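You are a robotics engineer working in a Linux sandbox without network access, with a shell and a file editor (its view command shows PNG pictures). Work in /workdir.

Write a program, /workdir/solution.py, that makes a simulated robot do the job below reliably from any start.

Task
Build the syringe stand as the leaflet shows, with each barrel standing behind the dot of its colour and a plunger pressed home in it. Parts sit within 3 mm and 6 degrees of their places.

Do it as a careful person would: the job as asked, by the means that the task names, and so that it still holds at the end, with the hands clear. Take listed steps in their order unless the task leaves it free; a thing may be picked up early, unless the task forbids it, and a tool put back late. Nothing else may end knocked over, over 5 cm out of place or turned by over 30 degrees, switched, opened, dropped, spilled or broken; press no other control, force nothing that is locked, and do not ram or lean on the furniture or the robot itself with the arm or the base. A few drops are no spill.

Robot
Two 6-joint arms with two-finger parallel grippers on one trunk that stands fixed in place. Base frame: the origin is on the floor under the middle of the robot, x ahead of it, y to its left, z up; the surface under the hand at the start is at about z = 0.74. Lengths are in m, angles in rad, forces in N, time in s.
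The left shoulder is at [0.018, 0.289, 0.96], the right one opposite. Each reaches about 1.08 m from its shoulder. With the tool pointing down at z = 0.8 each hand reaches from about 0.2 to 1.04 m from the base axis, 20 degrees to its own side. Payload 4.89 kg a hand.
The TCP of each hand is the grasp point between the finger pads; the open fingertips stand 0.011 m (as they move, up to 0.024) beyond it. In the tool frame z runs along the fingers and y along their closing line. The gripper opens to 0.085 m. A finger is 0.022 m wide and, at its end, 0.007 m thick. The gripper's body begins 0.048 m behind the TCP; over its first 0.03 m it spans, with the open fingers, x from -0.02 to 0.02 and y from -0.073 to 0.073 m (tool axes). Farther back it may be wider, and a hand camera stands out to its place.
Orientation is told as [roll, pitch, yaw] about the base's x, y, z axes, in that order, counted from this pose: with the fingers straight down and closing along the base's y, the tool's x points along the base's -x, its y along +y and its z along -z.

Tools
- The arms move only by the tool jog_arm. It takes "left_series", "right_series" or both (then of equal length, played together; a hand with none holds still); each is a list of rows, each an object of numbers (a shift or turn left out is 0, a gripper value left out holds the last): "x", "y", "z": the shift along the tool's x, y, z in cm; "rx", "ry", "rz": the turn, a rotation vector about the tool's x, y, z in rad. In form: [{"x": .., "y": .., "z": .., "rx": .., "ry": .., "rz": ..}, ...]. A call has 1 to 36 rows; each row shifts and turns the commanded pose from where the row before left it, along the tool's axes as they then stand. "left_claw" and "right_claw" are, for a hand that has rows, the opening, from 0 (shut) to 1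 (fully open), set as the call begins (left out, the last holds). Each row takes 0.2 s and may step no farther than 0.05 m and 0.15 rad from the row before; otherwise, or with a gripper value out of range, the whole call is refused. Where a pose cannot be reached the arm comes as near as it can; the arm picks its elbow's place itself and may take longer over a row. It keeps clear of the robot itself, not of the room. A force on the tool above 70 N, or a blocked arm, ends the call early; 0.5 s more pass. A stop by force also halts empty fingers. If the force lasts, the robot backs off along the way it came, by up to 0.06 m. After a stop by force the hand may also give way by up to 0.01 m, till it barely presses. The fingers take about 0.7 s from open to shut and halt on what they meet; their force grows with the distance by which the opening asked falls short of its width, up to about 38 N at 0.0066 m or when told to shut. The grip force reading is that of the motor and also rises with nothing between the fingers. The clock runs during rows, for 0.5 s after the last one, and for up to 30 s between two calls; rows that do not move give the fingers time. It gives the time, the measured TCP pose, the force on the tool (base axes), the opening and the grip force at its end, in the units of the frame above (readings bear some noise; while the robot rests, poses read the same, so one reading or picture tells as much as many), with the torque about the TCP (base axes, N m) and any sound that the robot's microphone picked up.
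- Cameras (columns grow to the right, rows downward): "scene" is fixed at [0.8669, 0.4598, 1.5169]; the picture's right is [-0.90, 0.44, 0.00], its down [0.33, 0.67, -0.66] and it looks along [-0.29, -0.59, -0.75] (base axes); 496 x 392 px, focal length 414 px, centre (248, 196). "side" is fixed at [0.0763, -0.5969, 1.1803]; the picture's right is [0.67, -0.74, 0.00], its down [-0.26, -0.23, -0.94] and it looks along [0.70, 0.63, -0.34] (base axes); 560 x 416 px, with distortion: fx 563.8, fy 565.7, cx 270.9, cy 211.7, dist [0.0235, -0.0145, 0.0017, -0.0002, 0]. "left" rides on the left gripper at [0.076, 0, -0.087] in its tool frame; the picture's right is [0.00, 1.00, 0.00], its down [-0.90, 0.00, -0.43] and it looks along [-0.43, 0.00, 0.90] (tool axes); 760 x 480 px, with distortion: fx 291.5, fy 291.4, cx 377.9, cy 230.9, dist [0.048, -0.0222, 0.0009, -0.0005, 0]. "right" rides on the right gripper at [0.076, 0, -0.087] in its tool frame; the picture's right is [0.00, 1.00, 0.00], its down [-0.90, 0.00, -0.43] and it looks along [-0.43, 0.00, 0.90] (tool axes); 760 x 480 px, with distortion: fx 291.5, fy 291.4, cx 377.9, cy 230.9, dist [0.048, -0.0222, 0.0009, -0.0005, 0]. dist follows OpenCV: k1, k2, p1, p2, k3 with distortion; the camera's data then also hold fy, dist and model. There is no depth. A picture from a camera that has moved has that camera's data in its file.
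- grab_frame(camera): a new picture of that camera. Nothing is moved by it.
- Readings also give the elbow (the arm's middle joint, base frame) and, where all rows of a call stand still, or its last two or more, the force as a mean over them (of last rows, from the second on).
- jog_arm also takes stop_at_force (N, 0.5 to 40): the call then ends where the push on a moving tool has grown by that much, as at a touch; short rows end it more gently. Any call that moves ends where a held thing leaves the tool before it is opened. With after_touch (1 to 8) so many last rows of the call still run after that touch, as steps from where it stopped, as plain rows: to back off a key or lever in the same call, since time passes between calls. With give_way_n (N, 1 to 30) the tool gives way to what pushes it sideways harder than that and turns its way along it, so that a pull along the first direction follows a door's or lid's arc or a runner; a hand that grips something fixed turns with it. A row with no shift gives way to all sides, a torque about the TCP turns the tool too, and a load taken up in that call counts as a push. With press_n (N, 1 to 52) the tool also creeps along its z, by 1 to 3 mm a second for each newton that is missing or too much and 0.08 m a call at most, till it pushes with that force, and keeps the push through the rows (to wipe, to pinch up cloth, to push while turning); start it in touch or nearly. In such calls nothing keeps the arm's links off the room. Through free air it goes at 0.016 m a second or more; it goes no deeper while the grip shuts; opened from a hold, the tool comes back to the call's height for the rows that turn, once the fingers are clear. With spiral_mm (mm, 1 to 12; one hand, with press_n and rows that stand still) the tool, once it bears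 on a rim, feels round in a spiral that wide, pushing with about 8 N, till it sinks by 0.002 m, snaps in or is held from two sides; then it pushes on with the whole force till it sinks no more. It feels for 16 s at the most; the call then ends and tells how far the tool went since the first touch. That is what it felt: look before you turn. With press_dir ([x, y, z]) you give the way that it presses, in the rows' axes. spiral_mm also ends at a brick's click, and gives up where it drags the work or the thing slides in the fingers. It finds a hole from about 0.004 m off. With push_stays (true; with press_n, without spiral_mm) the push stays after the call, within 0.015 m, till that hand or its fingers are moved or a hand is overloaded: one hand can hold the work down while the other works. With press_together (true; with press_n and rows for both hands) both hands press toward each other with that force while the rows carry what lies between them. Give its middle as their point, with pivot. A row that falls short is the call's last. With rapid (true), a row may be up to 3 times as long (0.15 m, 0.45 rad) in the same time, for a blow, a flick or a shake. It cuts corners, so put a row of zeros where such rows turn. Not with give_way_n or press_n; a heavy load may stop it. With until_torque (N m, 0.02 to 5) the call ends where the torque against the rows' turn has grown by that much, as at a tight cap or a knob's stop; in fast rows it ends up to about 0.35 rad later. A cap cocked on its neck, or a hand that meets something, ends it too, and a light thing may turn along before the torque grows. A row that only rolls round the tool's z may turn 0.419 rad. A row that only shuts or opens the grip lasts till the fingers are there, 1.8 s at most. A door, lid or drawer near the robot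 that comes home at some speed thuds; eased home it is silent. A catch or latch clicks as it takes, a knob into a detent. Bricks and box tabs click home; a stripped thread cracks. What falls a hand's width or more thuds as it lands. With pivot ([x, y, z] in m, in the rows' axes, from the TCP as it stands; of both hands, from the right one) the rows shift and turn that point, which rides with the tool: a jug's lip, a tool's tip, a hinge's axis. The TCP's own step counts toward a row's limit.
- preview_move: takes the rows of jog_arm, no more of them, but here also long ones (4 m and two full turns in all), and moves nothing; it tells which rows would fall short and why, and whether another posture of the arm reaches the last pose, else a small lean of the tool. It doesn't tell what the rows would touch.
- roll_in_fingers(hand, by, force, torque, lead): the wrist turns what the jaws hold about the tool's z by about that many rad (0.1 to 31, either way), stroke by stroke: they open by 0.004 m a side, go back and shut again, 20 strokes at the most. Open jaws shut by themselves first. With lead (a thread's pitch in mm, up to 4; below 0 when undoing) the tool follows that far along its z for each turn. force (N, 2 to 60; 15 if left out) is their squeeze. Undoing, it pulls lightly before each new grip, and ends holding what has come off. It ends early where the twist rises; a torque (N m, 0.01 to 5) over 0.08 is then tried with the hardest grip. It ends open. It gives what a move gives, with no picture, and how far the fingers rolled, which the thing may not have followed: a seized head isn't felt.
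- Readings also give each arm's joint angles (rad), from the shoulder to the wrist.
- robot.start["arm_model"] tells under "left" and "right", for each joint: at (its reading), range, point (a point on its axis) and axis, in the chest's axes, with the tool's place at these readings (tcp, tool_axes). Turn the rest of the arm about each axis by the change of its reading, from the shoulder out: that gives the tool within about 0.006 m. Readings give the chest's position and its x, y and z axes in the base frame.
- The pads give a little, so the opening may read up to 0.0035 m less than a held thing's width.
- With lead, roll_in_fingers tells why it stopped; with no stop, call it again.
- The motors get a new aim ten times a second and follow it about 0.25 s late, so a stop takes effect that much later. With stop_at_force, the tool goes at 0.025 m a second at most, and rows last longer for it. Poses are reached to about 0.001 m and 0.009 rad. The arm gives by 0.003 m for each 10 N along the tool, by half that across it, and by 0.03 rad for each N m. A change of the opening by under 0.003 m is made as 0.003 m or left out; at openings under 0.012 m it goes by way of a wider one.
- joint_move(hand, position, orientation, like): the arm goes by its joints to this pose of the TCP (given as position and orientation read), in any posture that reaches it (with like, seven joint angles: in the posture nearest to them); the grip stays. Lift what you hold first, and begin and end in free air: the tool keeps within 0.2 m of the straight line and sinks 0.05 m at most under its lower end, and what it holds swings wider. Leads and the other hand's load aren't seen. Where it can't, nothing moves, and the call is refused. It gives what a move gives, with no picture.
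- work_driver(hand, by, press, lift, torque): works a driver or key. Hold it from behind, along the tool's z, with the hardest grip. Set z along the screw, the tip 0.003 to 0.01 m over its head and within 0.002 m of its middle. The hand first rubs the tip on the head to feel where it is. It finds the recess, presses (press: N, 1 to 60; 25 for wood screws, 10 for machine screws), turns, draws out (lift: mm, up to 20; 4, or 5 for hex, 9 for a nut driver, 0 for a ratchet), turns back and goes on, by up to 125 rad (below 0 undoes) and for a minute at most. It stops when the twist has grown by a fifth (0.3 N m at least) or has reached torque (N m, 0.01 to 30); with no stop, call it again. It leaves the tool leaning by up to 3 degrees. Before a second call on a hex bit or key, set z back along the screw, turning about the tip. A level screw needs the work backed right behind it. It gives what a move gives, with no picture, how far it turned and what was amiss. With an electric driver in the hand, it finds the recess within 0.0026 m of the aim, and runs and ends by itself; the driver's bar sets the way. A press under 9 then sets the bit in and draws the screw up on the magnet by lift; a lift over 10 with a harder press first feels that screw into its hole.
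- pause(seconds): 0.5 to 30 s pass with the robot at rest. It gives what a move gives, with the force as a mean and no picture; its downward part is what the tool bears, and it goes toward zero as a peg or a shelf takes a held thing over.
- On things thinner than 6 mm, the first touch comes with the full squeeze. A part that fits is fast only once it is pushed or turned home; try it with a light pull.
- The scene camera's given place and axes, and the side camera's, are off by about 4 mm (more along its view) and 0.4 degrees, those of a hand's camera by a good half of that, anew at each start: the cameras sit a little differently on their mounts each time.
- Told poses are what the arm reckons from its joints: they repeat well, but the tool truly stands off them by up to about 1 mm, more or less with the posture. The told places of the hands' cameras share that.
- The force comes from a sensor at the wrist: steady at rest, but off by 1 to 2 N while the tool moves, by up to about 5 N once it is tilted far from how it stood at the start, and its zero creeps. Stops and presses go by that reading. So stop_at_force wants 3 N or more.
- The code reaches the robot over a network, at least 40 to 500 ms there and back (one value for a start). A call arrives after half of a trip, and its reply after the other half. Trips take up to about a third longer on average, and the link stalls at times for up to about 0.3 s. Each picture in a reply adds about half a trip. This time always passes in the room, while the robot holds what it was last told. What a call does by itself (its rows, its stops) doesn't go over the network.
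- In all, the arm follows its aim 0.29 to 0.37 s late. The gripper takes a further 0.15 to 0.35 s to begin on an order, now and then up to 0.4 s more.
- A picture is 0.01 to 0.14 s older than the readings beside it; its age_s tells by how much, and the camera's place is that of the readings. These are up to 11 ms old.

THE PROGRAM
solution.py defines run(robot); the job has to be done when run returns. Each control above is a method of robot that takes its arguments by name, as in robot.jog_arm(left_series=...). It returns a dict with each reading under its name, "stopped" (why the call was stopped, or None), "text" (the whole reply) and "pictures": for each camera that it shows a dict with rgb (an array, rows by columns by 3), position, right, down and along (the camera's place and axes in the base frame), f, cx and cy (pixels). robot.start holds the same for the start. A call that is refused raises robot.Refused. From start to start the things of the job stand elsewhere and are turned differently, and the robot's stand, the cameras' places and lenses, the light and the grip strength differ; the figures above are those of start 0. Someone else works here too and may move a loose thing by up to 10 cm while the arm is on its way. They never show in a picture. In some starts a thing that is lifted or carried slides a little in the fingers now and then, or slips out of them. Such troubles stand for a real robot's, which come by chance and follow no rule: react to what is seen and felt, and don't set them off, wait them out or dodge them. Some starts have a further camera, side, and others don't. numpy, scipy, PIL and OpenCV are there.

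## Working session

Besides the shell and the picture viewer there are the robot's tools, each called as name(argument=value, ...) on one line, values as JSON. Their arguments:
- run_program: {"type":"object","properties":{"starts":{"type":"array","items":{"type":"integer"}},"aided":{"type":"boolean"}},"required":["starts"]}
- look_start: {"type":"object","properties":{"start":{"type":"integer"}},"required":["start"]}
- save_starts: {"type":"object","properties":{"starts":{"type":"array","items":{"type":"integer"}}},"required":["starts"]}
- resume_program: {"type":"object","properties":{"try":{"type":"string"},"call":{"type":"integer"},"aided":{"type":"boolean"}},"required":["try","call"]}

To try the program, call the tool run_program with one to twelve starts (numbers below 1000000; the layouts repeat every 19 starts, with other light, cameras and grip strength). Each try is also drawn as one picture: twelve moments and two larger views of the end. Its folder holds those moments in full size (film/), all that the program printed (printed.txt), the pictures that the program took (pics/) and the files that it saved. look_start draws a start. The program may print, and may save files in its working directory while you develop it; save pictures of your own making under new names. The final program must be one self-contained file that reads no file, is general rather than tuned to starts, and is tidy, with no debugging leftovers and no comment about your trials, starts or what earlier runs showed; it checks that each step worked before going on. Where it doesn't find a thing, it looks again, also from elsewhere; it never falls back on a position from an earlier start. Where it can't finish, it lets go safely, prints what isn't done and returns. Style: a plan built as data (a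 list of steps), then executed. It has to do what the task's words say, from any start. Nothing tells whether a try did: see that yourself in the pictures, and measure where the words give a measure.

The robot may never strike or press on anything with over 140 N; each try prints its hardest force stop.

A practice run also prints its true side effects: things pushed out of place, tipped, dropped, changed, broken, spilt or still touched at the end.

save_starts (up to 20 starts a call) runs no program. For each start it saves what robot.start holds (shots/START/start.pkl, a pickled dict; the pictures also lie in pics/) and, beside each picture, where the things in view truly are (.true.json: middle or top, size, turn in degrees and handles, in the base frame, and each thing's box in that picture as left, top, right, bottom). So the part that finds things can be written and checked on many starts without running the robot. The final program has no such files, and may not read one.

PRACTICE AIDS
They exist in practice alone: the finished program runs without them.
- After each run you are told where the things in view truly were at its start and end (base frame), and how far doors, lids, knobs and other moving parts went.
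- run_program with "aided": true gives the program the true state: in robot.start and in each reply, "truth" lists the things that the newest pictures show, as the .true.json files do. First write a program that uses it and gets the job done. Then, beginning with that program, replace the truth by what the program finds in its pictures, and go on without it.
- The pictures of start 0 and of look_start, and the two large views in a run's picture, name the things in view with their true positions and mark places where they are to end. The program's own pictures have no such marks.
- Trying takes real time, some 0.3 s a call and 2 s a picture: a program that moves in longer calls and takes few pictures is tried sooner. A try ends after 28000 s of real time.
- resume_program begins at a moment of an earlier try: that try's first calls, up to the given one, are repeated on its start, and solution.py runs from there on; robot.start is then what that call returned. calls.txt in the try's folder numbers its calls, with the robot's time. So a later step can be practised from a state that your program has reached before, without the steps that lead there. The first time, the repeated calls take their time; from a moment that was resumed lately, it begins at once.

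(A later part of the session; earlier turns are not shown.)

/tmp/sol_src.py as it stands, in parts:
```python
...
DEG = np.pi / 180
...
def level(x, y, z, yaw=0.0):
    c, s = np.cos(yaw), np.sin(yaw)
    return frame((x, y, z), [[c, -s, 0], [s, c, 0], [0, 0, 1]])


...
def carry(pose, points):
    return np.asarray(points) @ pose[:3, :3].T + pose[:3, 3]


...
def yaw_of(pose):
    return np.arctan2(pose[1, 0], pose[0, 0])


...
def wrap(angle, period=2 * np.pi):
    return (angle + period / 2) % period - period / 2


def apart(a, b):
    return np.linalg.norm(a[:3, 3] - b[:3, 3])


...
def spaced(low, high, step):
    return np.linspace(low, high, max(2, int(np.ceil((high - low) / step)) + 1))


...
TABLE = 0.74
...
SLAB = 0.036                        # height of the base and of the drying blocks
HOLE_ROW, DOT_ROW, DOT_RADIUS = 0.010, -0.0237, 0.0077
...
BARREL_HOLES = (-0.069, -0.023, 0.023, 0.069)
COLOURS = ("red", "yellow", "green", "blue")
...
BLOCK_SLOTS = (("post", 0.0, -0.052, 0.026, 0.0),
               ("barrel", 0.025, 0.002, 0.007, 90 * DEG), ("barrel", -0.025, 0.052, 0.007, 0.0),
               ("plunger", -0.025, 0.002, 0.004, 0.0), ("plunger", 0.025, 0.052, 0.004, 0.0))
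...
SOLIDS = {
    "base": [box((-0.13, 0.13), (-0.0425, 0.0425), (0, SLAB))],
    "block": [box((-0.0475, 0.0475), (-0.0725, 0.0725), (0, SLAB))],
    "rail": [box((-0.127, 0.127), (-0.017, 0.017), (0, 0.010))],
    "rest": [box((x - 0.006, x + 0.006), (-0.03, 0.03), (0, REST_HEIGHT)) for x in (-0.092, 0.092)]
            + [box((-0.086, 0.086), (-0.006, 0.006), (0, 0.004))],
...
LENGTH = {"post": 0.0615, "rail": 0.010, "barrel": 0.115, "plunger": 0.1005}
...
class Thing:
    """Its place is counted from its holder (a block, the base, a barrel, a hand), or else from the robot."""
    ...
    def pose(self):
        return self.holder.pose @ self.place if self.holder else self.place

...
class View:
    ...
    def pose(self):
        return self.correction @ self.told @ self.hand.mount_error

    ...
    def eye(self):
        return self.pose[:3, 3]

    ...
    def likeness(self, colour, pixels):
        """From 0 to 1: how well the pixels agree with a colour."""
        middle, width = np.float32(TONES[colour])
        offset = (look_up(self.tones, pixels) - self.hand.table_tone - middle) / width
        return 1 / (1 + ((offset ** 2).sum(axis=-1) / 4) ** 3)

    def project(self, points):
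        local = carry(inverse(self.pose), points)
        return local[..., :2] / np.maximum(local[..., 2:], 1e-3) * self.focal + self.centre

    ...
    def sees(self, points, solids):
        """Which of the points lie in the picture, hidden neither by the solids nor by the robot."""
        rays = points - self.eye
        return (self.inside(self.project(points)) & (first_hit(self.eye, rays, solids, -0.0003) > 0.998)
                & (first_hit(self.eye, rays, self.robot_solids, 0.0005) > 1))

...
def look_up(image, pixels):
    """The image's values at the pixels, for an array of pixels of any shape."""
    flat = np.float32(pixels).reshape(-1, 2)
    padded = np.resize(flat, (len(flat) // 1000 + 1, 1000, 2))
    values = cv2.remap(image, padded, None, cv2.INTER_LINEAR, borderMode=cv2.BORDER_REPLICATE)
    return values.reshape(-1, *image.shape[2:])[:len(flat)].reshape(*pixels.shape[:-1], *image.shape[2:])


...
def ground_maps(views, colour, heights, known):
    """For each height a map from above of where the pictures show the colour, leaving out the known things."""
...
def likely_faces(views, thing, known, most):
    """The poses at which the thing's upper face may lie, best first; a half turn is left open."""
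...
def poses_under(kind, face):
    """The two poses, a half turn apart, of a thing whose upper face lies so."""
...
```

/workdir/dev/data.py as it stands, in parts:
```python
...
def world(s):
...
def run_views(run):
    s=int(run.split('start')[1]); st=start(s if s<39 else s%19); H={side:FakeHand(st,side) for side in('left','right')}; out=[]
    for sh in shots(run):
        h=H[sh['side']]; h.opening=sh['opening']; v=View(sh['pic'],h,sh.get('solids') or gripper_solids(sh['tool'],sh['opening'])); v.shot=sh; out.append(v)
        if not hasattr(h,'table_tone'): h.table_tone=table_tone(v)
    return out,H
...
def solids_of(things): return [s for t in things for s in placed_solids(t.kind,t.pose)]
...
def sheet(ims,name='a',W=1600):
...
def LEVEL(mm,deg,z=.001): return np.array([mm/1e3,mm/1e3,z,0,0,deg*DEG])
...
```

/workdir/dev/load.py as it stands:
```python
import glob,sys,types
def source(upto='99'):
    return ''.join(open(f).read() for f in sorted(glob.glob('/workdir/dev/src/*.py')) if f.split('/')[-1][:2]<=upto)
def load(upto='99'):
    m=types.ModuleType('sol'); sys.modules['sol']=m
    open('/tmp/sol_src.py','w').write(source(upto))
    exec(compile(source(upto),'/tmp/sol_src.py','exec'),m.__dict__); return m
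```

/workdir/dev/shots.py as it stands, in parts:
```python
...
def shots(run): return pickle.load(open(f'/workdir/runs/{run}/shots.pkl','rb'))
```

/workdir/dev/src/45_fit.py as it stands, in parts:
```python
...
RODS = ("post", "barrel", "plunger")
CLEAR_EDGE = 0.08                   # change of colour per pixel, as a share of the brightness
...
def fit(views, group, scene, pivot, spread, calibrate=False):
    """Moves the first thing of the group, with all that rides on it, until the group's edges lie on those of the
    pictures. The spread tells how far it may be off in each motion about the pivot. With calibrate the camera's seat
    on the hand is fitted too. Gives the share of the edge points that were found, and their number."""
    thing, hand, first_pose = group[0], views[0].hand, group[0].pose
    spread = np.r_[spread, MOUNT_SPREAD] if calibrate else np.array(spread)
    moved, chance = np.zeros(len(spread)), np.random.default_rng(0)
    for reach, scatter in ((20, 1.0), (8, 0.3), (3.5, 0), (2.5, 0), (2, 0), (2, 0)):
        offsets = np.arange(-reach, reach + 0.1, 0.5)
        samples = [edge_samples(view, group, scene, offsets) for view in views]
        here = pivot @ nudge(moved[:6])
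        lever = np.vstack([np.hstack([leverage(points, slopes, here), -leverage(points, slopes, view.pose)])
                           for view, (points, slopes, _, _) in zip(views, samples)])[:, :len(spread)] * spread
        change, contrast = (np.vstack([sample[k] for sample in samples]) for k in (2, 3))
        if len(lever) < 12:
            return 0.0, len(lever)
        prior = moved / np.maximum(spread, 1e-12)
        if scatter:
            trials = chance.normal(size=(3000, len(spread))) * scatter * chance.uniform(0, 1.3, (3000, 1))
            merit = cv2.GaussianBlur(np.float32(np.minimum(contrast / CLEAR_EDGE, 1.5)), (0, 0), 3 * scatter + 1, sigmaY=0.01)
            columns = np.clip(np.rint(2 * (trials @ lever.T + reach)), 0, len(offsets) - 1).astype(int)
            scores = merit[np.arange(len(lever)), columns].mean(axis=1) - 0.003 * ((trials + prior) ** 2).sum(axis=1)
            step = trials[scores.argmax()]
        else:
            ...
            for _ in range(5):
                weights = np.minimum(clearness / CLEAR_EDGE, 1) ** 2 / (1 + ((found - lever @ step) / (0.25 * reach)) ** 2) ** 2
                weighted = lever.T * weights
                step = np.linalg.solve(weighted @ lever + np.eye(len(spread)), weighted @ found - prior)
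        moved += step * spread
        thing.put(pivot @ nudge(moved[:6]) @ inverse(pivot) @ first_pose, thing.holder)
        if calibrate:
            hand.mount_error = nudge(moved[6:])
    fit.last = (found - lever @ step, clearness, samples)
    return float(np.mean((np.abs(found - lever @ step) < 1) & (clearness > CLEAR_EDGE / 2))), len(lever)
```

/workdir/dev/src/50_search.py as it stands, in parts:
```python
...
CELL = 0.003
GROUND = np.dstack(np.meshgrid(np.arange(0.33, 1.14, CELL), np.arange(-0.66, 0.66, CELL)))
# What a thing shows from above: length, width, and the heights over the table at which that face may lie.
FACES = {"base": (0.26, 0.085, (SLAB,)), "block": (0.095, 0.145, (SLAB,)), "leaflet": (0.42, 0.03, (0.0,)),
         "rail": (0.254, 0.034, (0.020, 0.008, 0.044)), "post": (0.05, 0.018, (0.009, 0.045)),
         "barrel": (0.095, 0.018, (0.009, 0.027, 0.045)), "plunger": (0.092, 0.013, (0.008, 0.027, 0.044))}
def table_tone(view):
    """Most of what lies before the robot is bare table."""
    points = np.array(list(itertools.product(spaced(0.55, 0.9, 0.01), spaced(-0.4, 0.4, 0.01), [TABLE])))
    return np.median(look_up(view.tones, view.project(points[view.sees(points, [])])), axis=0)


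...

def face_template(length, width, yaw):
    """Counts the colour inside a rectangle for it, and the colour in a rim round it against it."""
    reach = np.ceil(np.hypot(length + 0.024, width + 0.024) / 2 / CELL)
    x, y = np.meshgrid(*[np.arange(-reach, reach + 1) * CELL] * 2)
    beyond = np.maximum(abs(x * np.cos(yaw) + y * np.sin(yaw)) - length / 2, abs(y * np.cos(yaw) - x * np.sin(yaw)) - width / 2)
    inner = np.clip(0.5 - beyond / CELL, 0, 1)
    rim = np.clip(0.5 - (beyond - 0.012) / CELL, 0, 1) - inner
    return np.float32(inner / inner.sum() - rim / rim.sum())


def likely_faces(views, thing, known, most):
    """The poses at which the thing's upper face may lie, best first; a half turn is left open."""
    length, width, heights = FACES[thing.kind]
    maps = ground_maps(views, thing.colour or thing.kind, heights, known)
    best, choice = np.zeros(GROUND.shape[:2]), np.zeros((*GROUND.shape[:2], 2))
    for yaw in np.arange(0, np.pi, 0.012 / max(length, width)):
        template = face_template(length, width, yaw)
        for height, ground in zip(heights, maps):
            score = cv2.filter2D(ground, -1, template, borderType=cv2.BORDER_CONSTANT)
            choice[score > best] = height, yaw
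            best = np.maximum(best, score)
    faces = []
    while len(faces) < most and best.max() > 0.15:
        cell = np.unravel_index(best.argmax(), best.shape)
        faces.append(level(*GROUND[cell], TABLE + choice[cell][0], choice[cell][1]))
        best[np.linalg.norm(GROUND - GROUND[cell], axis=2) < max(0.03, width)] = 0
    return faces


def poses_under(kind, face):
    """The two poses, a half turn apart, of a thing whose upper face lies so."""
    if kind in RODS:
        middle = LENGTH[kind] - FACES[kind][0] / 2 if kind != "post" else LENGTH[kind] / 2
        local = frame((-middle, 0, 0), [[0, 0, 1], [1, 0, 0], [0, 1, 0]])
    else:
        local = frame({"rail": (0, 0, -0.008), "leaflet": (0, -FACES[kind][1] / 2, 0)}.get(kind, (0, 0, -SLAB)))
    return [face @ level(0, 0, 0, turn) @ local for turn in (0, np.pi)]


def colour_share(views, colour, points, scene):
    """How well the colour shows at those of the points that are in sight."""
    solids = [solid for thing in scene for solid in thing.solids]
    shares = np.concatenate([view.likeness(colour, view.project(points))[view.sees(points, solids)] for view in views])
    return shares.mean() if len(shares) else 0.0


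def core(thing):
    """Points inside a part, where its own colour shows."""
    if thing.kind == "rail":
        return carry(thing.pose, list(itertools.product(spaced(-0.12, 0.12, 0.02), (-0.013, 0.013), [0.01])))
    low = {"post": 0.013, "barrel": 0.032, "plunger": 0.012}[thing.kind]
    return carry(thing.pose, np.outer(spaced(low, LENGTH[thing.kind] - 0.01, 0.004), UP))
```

```bash
cd /workdir/dev; cat > t_search.py <<'E'
from data import *
import time
def err(p,t,period=np.pi): return '%4.1f %4.1f'%(apart(p,t.pose)*1e3,wrap(yaw_of(p)-yaw_of(t.pose),period)/DEG)
def test(V,th,tag):
    t0=time.time(); out=tag; known=[]
    for kind,n in(('base',1),('block',2),('rail',1),('leaflet',1)):
        t=Thing(kind,np.eye(4)); F=likely_faces(V,t,[],n+1); T=[u for u in th if u.kind==kind]
        out+=' | '+kind[:2]
        for f in F[:n]:
            if not T: out+=' (%.2f %.2f %d)'%(*f[:2,3],yaw_of(f)/DEG); continue
            u=min(T,key=lambda u:apart(u.pose,f)); p=min(poses_under(kind,f),key=lambda p:abs(wrap(yaw_of(p)-yaw_of(u.pose))))
            out+=' '+err(p,u)
    print(out,'%.1fs'%(time.time()-t0))
for s in range(4,14):
    V,H=run_views(f'014_start{s}'); test(V,world(s),f'run{s}')
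    if s==9:
        ims=[v.rgb.clip(0,255).astype(np.uint8) for v in V]
        for c,h in(('base',SLAB),('block',SLAB),('rail',.02),('leaflet',0)):
            ims.append(np.dstack([(ground_maps(V,c,[h],[])[0]*255).astype(np.uint8)]*3))
        sheet(ims,'a',1520)
E
python t_search.py
```

```text
run4 | ba  1.0  0.1 | bl  2.5  0.3  1.1  1.1 | ra  1.4 -0.1 | le (1.01 -0.01 86) 3.5s
run5 | ba  4.2 -1.4 | bl  6.0 -1.1 48.6 73.4 | ra  1.4 -0.1 | le (0.93 -0.61 0) 3.8s
run6 | ba  2.0 -0.1 | bl  5.8  0.1  3.0 -1.1 | ra  1.0 -1.3 | le  6.2 -0.2 3.5s
run7 | ba  2.2 -1.9 | bl  3.3 -1.6  3.7 -1.2 | ra  3.6 -0.4 | le (0.90 0.07 99) 3.3s
run8 | ba  4.1 -1.2 | bl  5.0 -0.2  6.5 -1.4 | ra  4.5  0.4 | le (0.88 0.07 85) 3.4s
run9 | ba  1.0 -0.7 | bl  1.9 -0.7 18.8 -2.4 | ra  6.4 -0.0 | le (0.48 -0.49 98) 3.4s
run10 | ba  0.0 -1.1 | bl 21.2 -2.6 27.4  0.6 | ra  3.0  0.0 | le (0.95 -0.12 68) 3.5s
run11 | ba  2.2 -1.1 | bl  2.3 -1.6  3.4  1.9 | ra  2.0  0.6 | le (1.00 -0.02 83) 3.5s
run12 | ba  9.2 -0.8 | bl 11.5  2.1  6.7 -2.4 | ra  6.4  1.1 | le (1.09 0.02 103) 3.5s
run13 | ba  1.0 -2.3 | bl  6.3  1.1 490.2  1.1 | ra  1.4 -0.8 | le (0.48 -0.46 98) 3.1s
```

View /workdir/view/a.png

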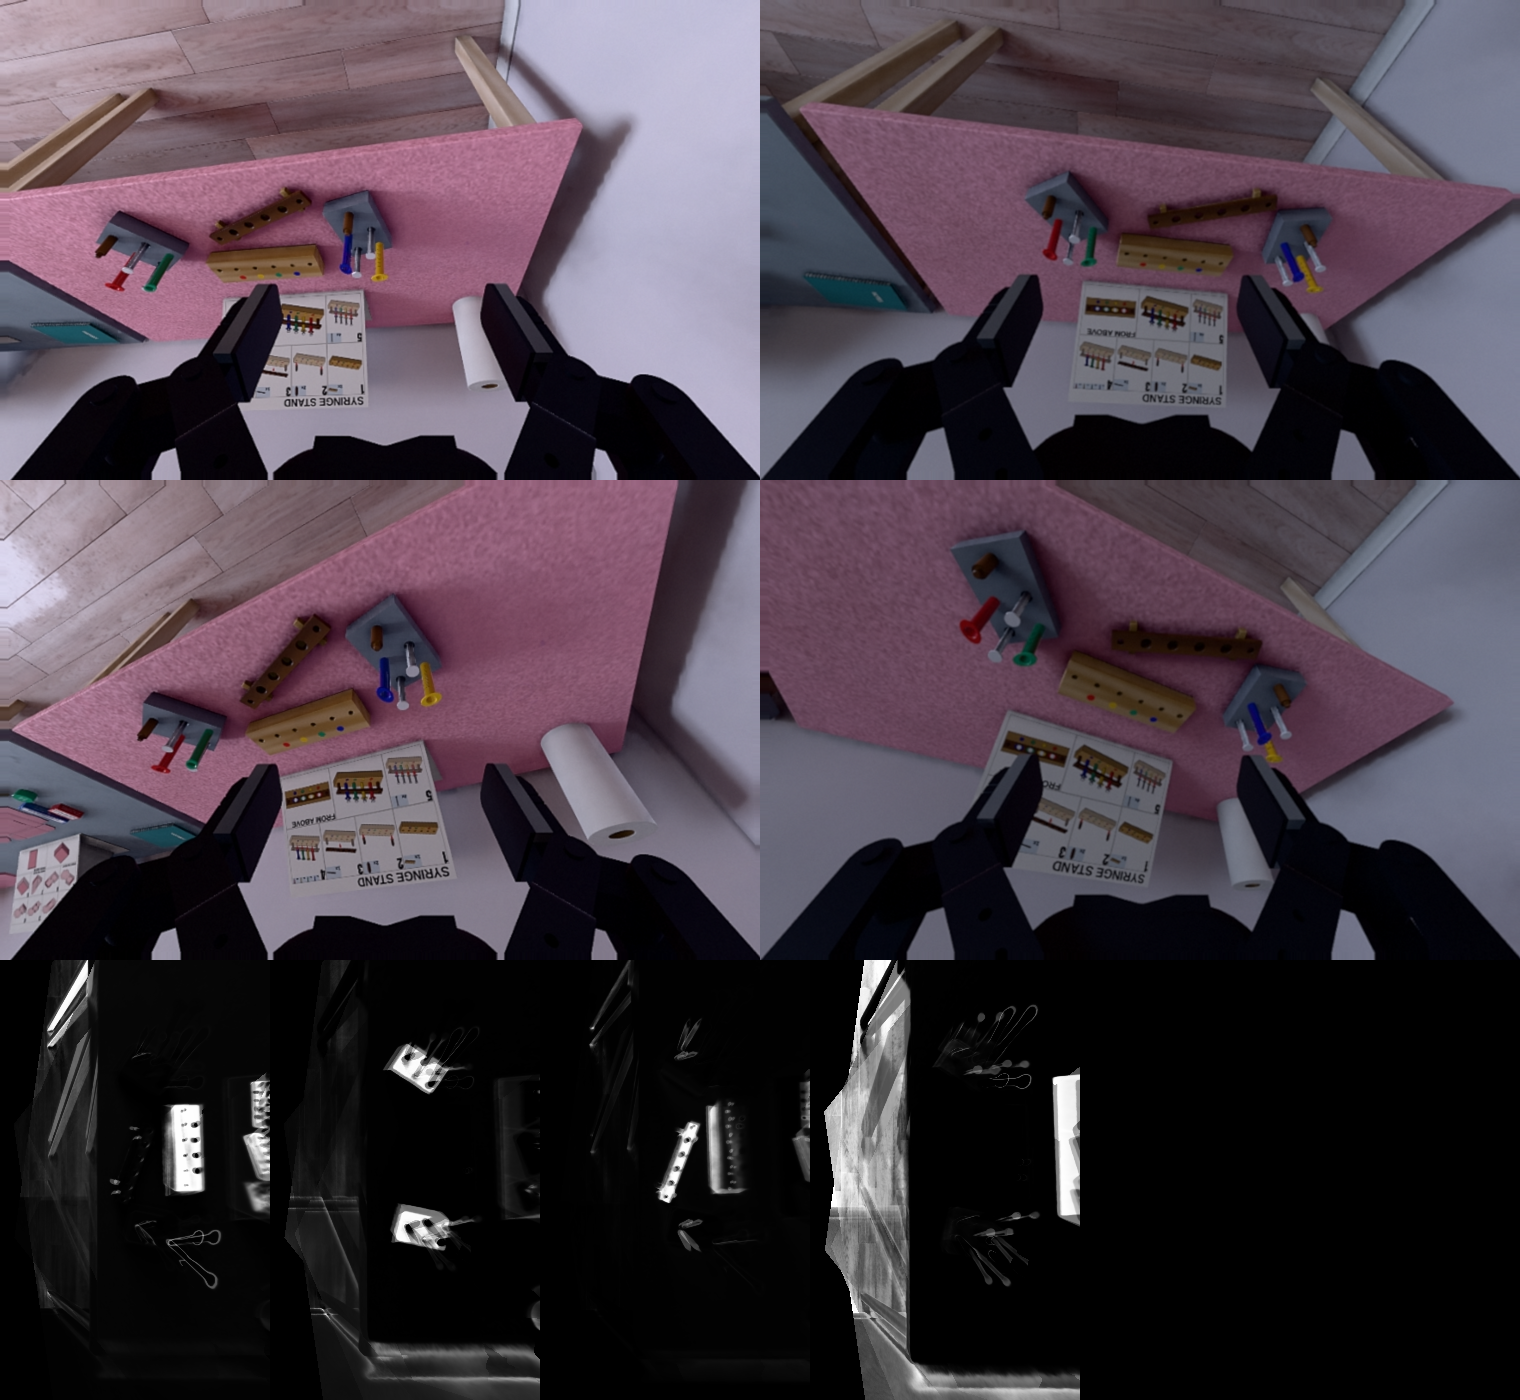

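```bash
cd /workdir/dev
python - <<'E'
import re
p='src/50_search.py'; s=open(p).read()
s=s.replace("GROUND = np.dstack(np.meshgrid(np.arange(0.33, 1.14, CELL), np.arange(-0.66, 0.66, CELL)))","GROUND = np.dstack(np.meshgrid(np.arange(0.3, 1.2, CELL), np.arange(-0.69, 0.69, CELL)))")
s=s.replace('''def face_template(''','''def table_top(views):
    """The cells of the map that lie on the table."""
    bare = cv2.morphologyEx(np.uint8(ground_maps(views, "table", [0], [])[0] > 0.6), cv2.MORPH_OPEN, np.ones((5, 5)))
    outlines = cv2.findContours(bare, cv2.RETR_EXTERNAL, cv2.CHAIN_APPROX_SIMPLE)[0]
    return cv2.fillConvexPoly(0 * bare, cv2.convexHull(max(outlines, key=cv2.contourArea)), 1) > 0


def face_template(''')
s=s.replace("def likely_faces(views, thing, known, most):","def likely_faces(views, thing, known, area, most):")
s=s.replace("""    faces = []
    while""","""    best, faces = best * area, []
    while""")
open(p,'w').write(s)
p='src/45_fit.py'; s=open(p).read()
s=s.replace('''    fit.last = (found - lever @ step, clearness, samples)
    return float(np.mean((np.abs(found - lever @ step) < 1) & (clearness > CLEAR_EDGE / 2))), len(lever)
''','''    matched = (np.abs(found - lever @ step) < 1) & (clearness > CLEAR_EDGE / 2)
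    if thing.kind in RODS:
        return matched.mean()
    weights = (np.vstack([slopes for _, slopes, _, _ in samples]) @ thing.pose[:3, :2]) ** 2
    return (matched @ weights / (weights.sum(axis=0) + 5 * weights.max())).min()
''').replace("return 0.0, len(lever)","return 0.0").replace("Gives the share of the edge points that were found, and their number.","Gives the share of the edges that were found, lengthwise or crosswise, whichever is less.")
open(p,'w').write(s)
E
cat > t_search.py <<'E'
from data import *
import time
def err(p,t,period=2*np.pi): return '%4.1f %5.1f'%(apart(p,t.pose)*1e3,wrap(yaw_of(p)-yaw_of(t.pose),period)/DEG)
def test(V,th,tag):
    t0=time.time(); area=table_top(V); print(tag)
    for kind,n in(('base',2),('block',3),('rail',2),('leaflet',2)):
        t=Thing(kind,np.eye(4)); F=likely_faces(V,t,[],area,n); T=[u for u in th if u.kind==kind]
        G=[t]+([Thing(k,level(x,y,z,a),t) for k,x,y,z,a in BLOCK_SLOTS] if kind=='block' else [])
        out='   '+kind[:2]
        for f in F:
            R=[]
            for p in poses_under(kind,f)+(poses_under(kind,f@level(0,0,0,np.pi/2)) if kind=='block' else []):
                t.place=p.copy(); t.place[2,3]=TABLE+(.012 if kind=='rail' else 0)
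                q=fit(V,G,G,t.pose,LEVEL(12,5)); q=fit(V,G,G,t.pose,LEVEL(4,2)); R.append((q,t.pose))
            R.sort(key=lambda r:-r[0]); p=R[0][1]
            out+=' | '+' '.join('%.2f'%r[0] for r in R[:2])+' '+(err(p,min(T,key=lambda u:apart(u.pose,f))) if T else '(%.2f %.2f %d)'%(*p[:2,3],yaw_of(p)/DEG))
        print(out,'%.1fs'%(time.time()-t0))
for s in range(4,14):
    V,H=run_views(f'014_start{s}'); test(V,world(s),f'run{s}')
E
python t_search.py
```

```text
run4
   ba | 0.74 0.48  4.8  -0.1 | 0.26 0.21 92.5  -0.3 1.7s
   bl | 0.83 0.41  5.0   0.2 | 0.76 0.37  4.1   0.2 | 0.20 0.17 468.2 168.6 10.7s
   ra | 0.59 0.59  1.7 179.8 | 0.44 0.44 45.4  -0.2 13.8s
   le | 0.35 0.35 (1.18 -0.06 79) | 0.66 0.41 (0.99 -0.04 -92) 15.4s
run5
   ba | 0.73 0.47  2.2   0.1 | 0.39 0.29 93.5  -0.2 1.9s
   bl | 0.65 0.32  5.5   0.1 | 0.38 0.36 13.2 -21.8 9.2s
   ra | 0.55 0.52  2.4   1.2 | 0.41 0.41 47.9 -179.7 12.5s
   le | 0.36 0.16 (0.81 0.20 -84) | 0.36 0.17 (0.81 0.20 -84) 14.1s
run6
   ba | 0.67 0.44  5.7  -0.2 | 0.22 0.18 91.3  -0.0 1.9s
   bl | 0.64 0.31  2.2   0.5 | 0.71 0.29  6.1   0.5 | 0.24 0.18 483.3 -92.0 10.9s
   ra | 0.61 0.59  3.1   0.0 | 0.40 0.40 46.4   0.0 13.6s
   le | 0.52 0.16  5.0   0.5 | 0.26 0.17 46.5   0.5 14.9s
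run7
   ba | 0.75 0.56  3.6  -0.6 | 0.30 0.23 107.0  -0.7 1.9s
   bl | 0.65 0.28  3.4   0.3 | 0.66 0.24  3.3  -0.5 | 0.10 0.09 549.1  27.7 11.5s
   ra | 0.60 0.60  1.5   0.2 | 0.33 0.32 49.0 -179.8 14.3s
   le | 0.53 0.31 (0.89 0.06 -79) | 0.52 0.29 (0.89 0.06 -79) 15.6s
run8
   ba | 0.70 0.33  4.0   0.2 | 0.34 0.17 94.0   0.5 1.7s
   bl | 0.63 0.37  3.9   0.2 | 0.74 0.38  3.7   0.0 | 0.07 0.06 541.3  67.2 11.3s
   ra | 0.63 0.63  4.7 -179.5 | 0.42 0.42 44.4 -179.6 14.2s
   le | 0.52 0.20 (0.86 0.06 -93) | 0.51 0.27 (0.86 0.06 -93) 15.7s
run9
   ba | 0.61 0.53  2.0   0.5 | 0.28 0.22 91.6   1.0 2.0s
   bl | 0.67 0.36  7.8  -0.0 | 0.65 0.33  5.2  -0.7 9.2s
   ra | 0.48 0.48  2.8  -0.4 | 0.39 0.39 50.8  -0.4 12.4s
   le | 0.57 0.37 (1.07 -0.10 -91) | 0.58 0.36 (1.07 -0.10 -91) 14.0s
run10
   ba | 0.68 0.57  3.6  -0.1 | 0.34 0.34 104.8  -3.9 2.0s
   bl | 0.72 0.35  4.8   0.1 | 0.87 0.37  3.3   0.4 | 0.25 0.23 485.1 -162.2 11.6s
   ra | 0.68 0.68  3.5   0.1 | 0.52 0.51 47.3   0.1 14.6s
   le | 0.33 0.25 (1.18 -0.18 85) | 0.34 0.23 (1.19 -0.17 89) 16.2s
run11
   ba | 0.71 0.59  3.1   0.2 | 0.37 0.33 98.1 179.4 1.9s
   bl | 0.76 0.35  2.0  -0.2 | 0.70 0.47  3.7   0.3 | 0.20 0.18 392.4 -158.5 10.1s
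   ra | 0.60 0.60  2.5 -179.0 | 0.49 0.48 44.1   0.3 12.8s
   le | 0.38 0.36 (1.17 -0.02 82) | 0.62 0.45 (0.99 -0.00 -95) 14.1s
run12
   ba | 0.89 0.62  6.8  -0.3 | 0.27 0.26 105.8  -0.2 1.6s
   bl | 0.74 0.37  6.8   0.3 | 0.74 0.35  8.3   0.1 | 0.09 0.08 458.5   5.9 10.4s
   ra | 0.76 0.75  5.3 179.9 | 0.19 0.18 119.9 -22.7 13.6s
   le | 0.72 0.21 (1.07 0.02 -76) | 0.72 0.29 (1.07 0.02 -76) 15.1s
run13
   ba | 0.59 0.58  2.0 -178.8 | 0.31 0.26 92.6  -0.9 1.8s
   bl | 0.64 0.40  4.8   0.1 | 0.61 0.42  2.2  -0.5 | 0.05 0.04 365.9 -45.2 11.5s
   ra | 0.61 0.61  2.0   0.7 | 0.47 0.45 46.4   0.6 14.8s
   le | 0.57 0.34 (1.07 0.07 -89) | 0.57 0.30 (1.07 0.07 -89) 16.4s
```

```bash
cd /workdir/dev; cat > t_x.py <<'E'
from data import *
ims=[]
for s in (5,10,13):
    V,H=run_views(f'014_start{s}'); th=world(s)
    if s==5: ims+=[v.rgb.clip(0,255).astype(np.uint8)[60:330] for v in V]
    ims.append(np.dstack([(ground_maps(V,'block',[SLAB],[])[0]*255).astype(np.uint8)]*3))
    for v in V:
        o=''
        for b in [t for t in th if t.kind=='block']:
            P=carry(b.pose,list(itertools.product(spaced(-.04,.04,.005),spaced(-.065,.065,.005),[SLAB]))); P=P[v.sees(P,solids_of(th))]
            t=look_up(v.tones,v.project(P))-v.hand.table_tone; o+=' %s %s'%(np.round(np.median(t,0),2),np.round(t.std(0),2))
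        print(s,o,np.round(v.hand.table_tone,2))
sheet(ims,'a',1520)
E
python t_x.py
```

```text
5  [-0.41  0.04 -0.32] [0.07 0.1  0.21] [-0.34 -0.03 -0.11] [0.3  0.13 0.35] [0.44 0.06 4.54]
5  [-0.44  0.06 -0.32] [0.07 0.2  0.16] [-0.35 -0.02 -0.11] [0.16 0.05 0.2 ] [0.45 0.05 4.56]
5  [-0.42  0.04 -0.23] [0.05 0.15 0.18] [-0.34 -0.03  0.03] [0.2  0.1  0.32] [0.44 0.06 4.54]
5  [-0.44  0.06 -0.36] [0.07 0.23 0.16] [-0.35 -0.02 -0.15] [0.16 0.06 0.22] [0.45 0.05 4.56]
10  [-0.39 -0.01 -0.31] [0.06 0.08 0.19] [-0.4  -0.03 -0.14] [0.06 0.02 0.18] [0.36 0.15 4.76]
10  [-0.4  -0.02 -0.28] [0.09 0.21 0.2 ] [-0.4  -0.03 -0.19] [0.18 0.05 0.24] [0.4  0.15 4.83]
10  [-0.39 -0.01 -0.24] [0.06 0.08 0.21] [-0.41 -0.03 -0.05] [0.04 0.03 0.23] [0.36 0.15 4.76]
10  [-0.4  -0.01 -0.14] [0.07 0.18 0.16] [-0.41 -0.03 -0.04] [0.12 0.04 0.27] [0.4  0.15 4.83]
13  [-0.38 -0.   -0.37] [0.06 0.08 0.19] [-0.36 -0.05 -0.19] [0.19 0.06 0.27] [0.48 0.02 4.77]
13  [-0.38 -0.   -0.38] [0.06 0.16 0.18] [-0.37 -0.06 -0.2 ] [0.15 0.05 0.19] [0.43 0.03 4.81]
13  [-0.38  0.01 -0.38] [0.05 0.08 0.21] [-0.37 -0.05 -0.2 ] [0.13 0.06 0.25] [0.48 0.02 4.77]
13  [-0.38 -0.   -0.38] [0.06 0.1  0.17] [-0.38 -0.06 -0.19] [0.1  0.04 0.18] [0.43 0.03 4.81]
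```

View /workdir/view/a.png

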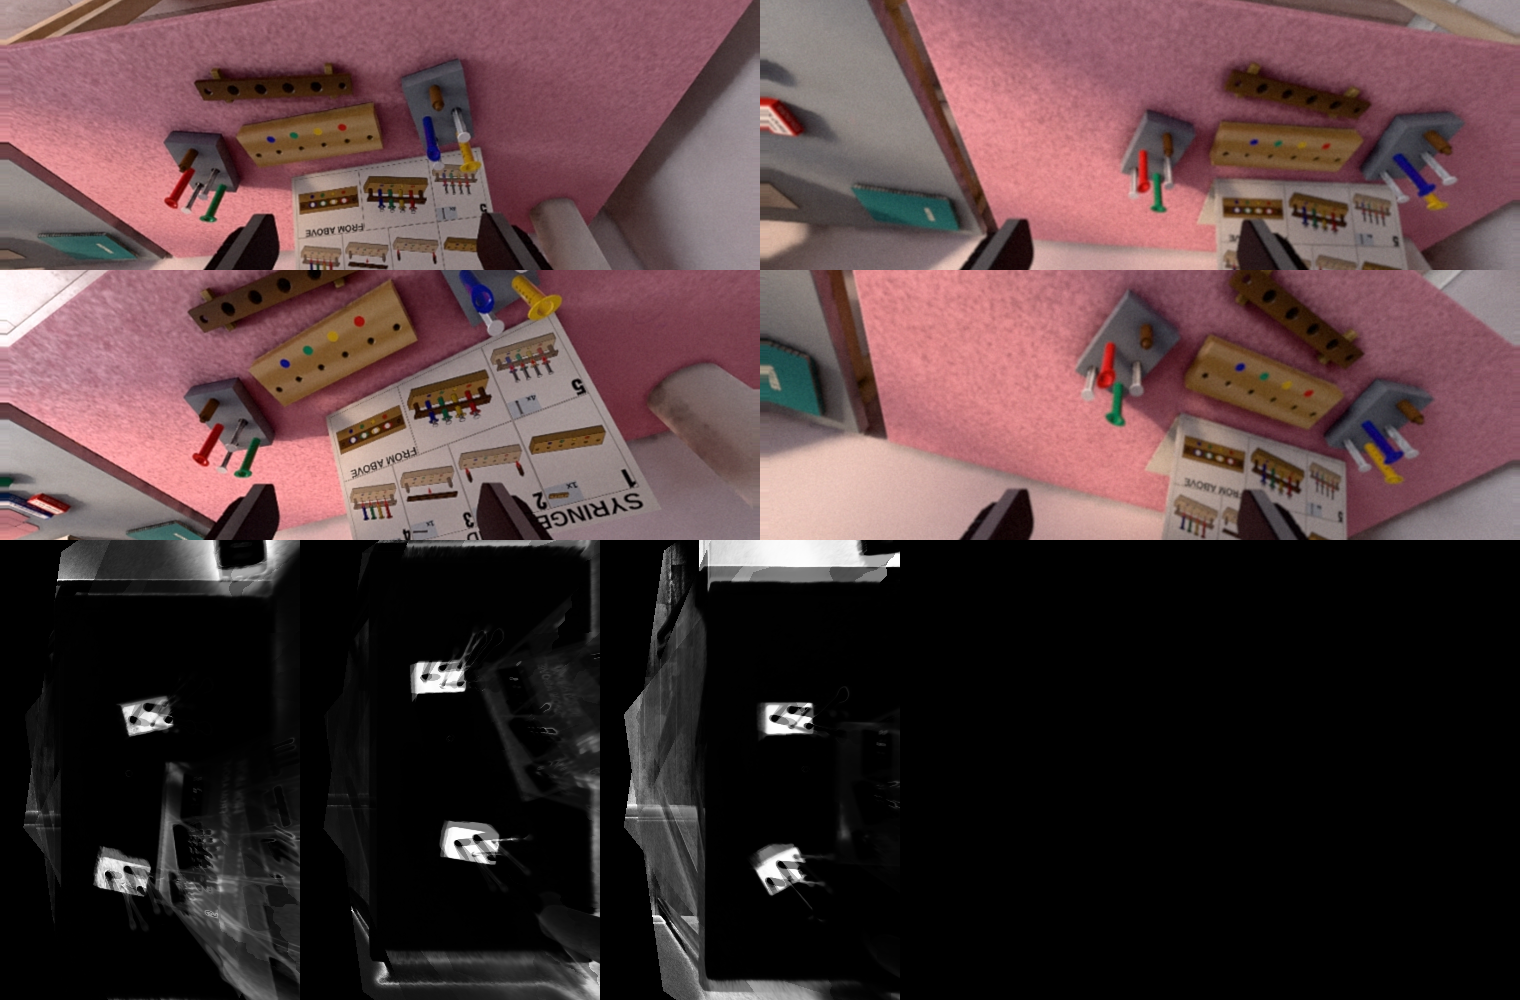

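```bash
cd /workdir/dev; python - <<'E'
p='src/50_search.py'; s=open(p).read()
s=s.replace("return np.float32(inner / inner.sum() - rim / rim.sum())","return np.float32(inner / inner.sum() - rim / max(rim.sum(), inner.sum()))")
s=s.replace("""    best, choice = np.zeros""","""    if thing.kind not in RODS:
        maps = [cv2.morphologyEx(ground, cv2.MORPH_CLOSE, np.ones((7, 7))) for ground in maps]
    best, choice = np.zeros""")
i=s.index("def colour_share")
s=s[:i]+'''def colour_share(views, colour, points, scene):
    """How well the colour shows at those of the points that are in sight."""
    solids = [solid for thing in scene for solid in thing.solids]
    shares = np.concatenate([view.likeness(colour, view.project(points))[view.sees(points, solids)] for view in views])
    return shares.sum() / (len(shares) + 1)


def grid(xs, ys, zs):
    return np.array(list(itertools.product(xs, ys, zs)))


@lru_cache(None)
def patches(kind):
    """Points on a thing at which its own colour shows."""
    if kind in RODS:
        return grid([0], [0], spaced({"post": 0.013, "barrel": 0.032, "plunger": 0.012}[kind], LENGTH[kind] - 0.012, 0.004))
    if kind == "leaflet":
        return carry(SOLIDS[kind][0].pose, grid(spaced(-0.2, 0.2, 0.02), [-0.002], (-0.138, 0.138)))
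    a, b, c = SOLIDS[kind][0].half
    return grid(spaced(0.005 - a, a - 0.005, 0.015), (0.0045 - b, b - 0.0045), [2 * c])


def shows(views, thing, scene, colour=""):
    """How well the thing's colour shows where the thing is thought to be."""
    others = [other for other in scene if other is not thing]
    return colour_share(views, colour or thing.colour or thing.kind, carry(thing.pose, patches(thing.kind)), others)


def dot_colours(views, base, scene):
    """For each barrel hole and each colour, how well that colour shows in the hole's dot."""
    dots = [carry(base.pose, grid((x - 0.002, x + 0.002), (DOT_ROW - 0.002, DOT_ROW + 0.002), [SLAB])) for x in BARREL_HOLES]
    return np.array([[colour_share(views, colour, dot, scene) for colour in COLOURS] for dot in dots])


def best_match(table):
    """The colour for each row of the table, each colour used once, and the worst agreement."""
    order = max(itertools.permutations(range(4)), key=lambda order: table[range(4), order].sum())
    return [COLOURS[k] for k in order], table[range(4), order].min()


def on_table(millimetres, degrees):
    """The spread of a thing that stands on a level top."""
    return np.array([millimetres / 1000, millimetres / 1000, 0.001, 0, 0, degrees * DEG])


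def search(views, group, known, area):
    """Puts the first thing of the group, which stands upright, where the pictures show it best; gives that merit."""
    thing, scene, found = group[0], group + known, [(0.0, group[0].place)]
    for face in likely_faces(views, thing, known, area, 3):
        for pose in poses_under(thing.kind, face):
            thing.place = pose
            if thing.kind == "leaflet" and pose[:2, 1] @ pose[:2, 3] < 0:
                continue
            fit(views, group, scene, thing.pose, on_table(12, 5))
            merit = fit(views, group, scene, thing.pose, on_table(4, 2)) * shows(views, thing, scene)
            if thing.kind == "base":
                merit *= 0.5 + 0.5 * dot_colours(views, thing, scene).max(axis=1).mean()
            found.append((merit, thing.place))
    merit, thing.place = max(found, key=lambda entry: entry[0])
    return merit
'''
s=s.replace("np.array(list(itertools.product(spaced(0.55, 0.9, 0.01), spaced(-0.4, 0.4, 0.01), [TABLE])))","grid(spaced(0.55, 0.9, 0.01), spaced(-0.4, 0.4, 0.01), [TABLE])")
s=s.replace('"rail": (0.254, 0.034, (0.020, 0.008, 0.044))','"rail": (0.254, 0.034, (0.022, 0.010))').replace('{"rail": (0, 0, -0.008)','{"rail": (0, 0, -0.010)')
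open(p,'w').write(s)
E
cat > t_search.py <<'E'
from data import *
import time
def err(p,t,period=2*np.pi): return '%4.1f %5.1f'%(apart(p,t.pose)*1e3,wrap(yaw_of(p)-yaw_of(t.pose),period)/DEG)
def test(V,th,tag):
    t0=time.time(); area=table_top(V); out=tag; known=[]; bar=[]
    for kind in('base','block','block','rail','leaflet'):
        t=Thing(kind,np.eye(4)); T=[u for u in th if u.kind==kind]
        G=[t]+([Thing(k,level(x,y,z,a),t) for k,x,y,z,a in BLOCK_SLOTS] if kind=='block' else [])
        m=search(V,G,known,area); known+=G; p=t.pose
        out+=' | %s %.2f '%(kind[:2],m)+(err(p,min(T,key=lambda u:apart(u.pose,p)),np.pi if kind=='rail' else 2*np.pi) if T else '(%.2f %.2f %d)'%(*p[:2,3],yaw_of(p)/DEG))
    c,q=best_match(dot_colours(V,known[0],known)); B=[t for t in known if t.kind=='barrel']
    c2,q2=best_match(np.array([[shows(V,b,known,c) for c in COLOURS] for b in B]))
    print(out,''.join(x[0] for x in c),'%.2f'%q,''.join(x[0] for x in c2),'%.2f'%q2,'%.1fs'%(time.time()-t0))
for s in range(4,14):
    V,H=run_views(f'014_start{s}'); test(V,world(s),f'{s:2}')
E
python t_search.py
```

```text
 4 | ba 0.62  4.8  -0.1 | bl 0.71  5.0   0.2 | bl 0.57  4.1   0.2 | ra 0.56  1.7  -0.2 | le 0.61 (0.99 -0.04 -92) rygb 0.66 rgby 0.86 22.6s
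 5 | ba 0.66  2.2   0.1 | bl 0.47  3.8   0.2 | bl 0.33  5.5   0.1 | ra 0.50  2.3   1.1 | le 0.27 (0.81 0.20 -84) rygb 0.77 byrg 0.77 23.8s
 6 | ba 0.59  5.7  -0.2 | bl 0.67  6.1   0.5 | bl 0.59  2.2   0.5 | ra 0.40  7.1   0.1 | le 0.53  4.9   0.5 rygb 0.61 byrg 0.70 22.6s
 7 | ba 0.66  3.6  -0.6 | bl 0.54  3.3  -0.5 | bl 0.54  3.4   0.3 | ra 0.56  1.6   0.2 | le 0.52 (0.89 0.06 -79) rygb 0.73 byrg 0.89 22.1s
 8 | ba 0.66  4.0   0.2 | bl 0.59  3.7   0.0 | bl 0.57  3.9   0.2 | ra 0.58  4.7   0.5 | le 0.51 (0.86 0.06 -93) rygb 0.83 byrg 0.62 21.0s
 9 | ba 0.34  2.0   0.5 | bl 0.55  7.8  -0.0 | bl 0.47  5.2  -0.7 | ra 0.41 11.0  -0.1 | le 0.53 (1.07 -0.10 -91) rygb 0.31 rgby 0.80 21.8s
10 | ba 0.61  3.6  -0.1 | bl 0.74  3.3   0.4 | bl 0.59  3.0   0.0 | ra 0.61  3.5   0.1 | le 0.19 (1.13 -0.21 -85) rygb 0.80 byrg 0.72 21.3s
11 | ba 0.60  3.1   0.2 | bl 0.66  2.0  -0.2 | bl 0.57  3.7   0.3 | ra 0.56  2.5   1.0 | le 0.55 (0.99 -0.00 -95) rygb 0.61 rgby 0.75 22.0s
12 | ba 0.61  6.8  -0.3 | bl 0.55  8.3   0.1 | bl 0.54  6.8   0.3 | ra 0.64  5.3  -0.1 | le 0.71 (1.07 0.02 -76) rygb 0.42 byrg 0.76 21.8s
13 | ba 0.43  1.6   0.2 | bl 0.48  4.8   0.1 | bl 0.34  2.2  -0.5 | ra 0.57  2.0   0.7 | le 0.51 (1.07 0.07 -89) rygb 0.19 rgby 0.84 20.8s
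```

```bash
cd /workdir/dev; cat > t_x.py <<'E'
from data import *
ims=[]
for s,L in ((10,None),(5,(0.81,.2,-84)),(4,(.99,-.04,-92)),(12,(1.07,.02,-76)),(8,(.86,.06,-93))):
    V,H=run_views(f'014_start{s}'); th=world(s)
    if s==10: ims+=[v.rgb.clip(0,255).astype(np.uint8) for v in V[:2]]
    ims.append(np.dstack([((ground_maps(V,'leaflet',[0],[])[0]*.7+.3*table_top(V))*255).astype(np.uint8)]*3))
    if L:
        t=Thing('leaflet',level(L[0],L[1],TABLE,L[2]*DEG)); P=carry(t.pose,patches('leaflet'))
        print(s,[np.round(np.median(look_up(v.tones,v.project(P[v.sees(P,[])]))-v.hand.table_tone,0),2) for v in V])
    else: print([np.round(np.median(look_up(v.tones,v.project(grid(spaced(.97,1.05,.01),spaced(-.2,0,.01),[TABLE]))),0)-v.hand.table_tone,2) for v in V])
sheet(ims,'a',1520)
E
python t_x.py
```

```text
[array([-0.27, -0.13, -0.05], dtype=float32), array([-0.19, -0.22, -0.16], dtype=float32), array([-0.19, -0.23, -0.14], dtype=float32), array([-0.12, -0.34, -0.36], dtype=float32)]
5 [array([-0.32, -0.06,  0.21], dtype=float32), array([-0.31, -0.05,  0.08], dtype=float32), array([-0.31, -0.07,  0.32], dtype=float32), array([-0.31, -0.05,  0.12], dtype=float32)]
4 [array([-0.28, -0.12, -0.01], dtype=float32), array([-0.29, -0.13, -0.01], dtype=float32), array([-0.28, -0.12, -0.08], dtype=float32), array([-0.3 , -0.13, -0.01], dtype=float32)]
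12 [array([-0.3 , -0.12,  0.09], dtype=float32), array([-0.32, -0.13,  0.1 ], dtype=float32), array([-0.29, -0.13,  0.07], dtype=float32), array([-0.3 , -0.13,  0.06], dtype=float32)]
8 [array([-0.31, -0.13,  0.1 ], dtype=float32), array([-0.31, -0.13,  0.13], dtype=float32), array([-0.32, -0.13,  0.2 ], dtype=float32), array([-0.32, -0.13,  0.08], dtype=float32)]
```

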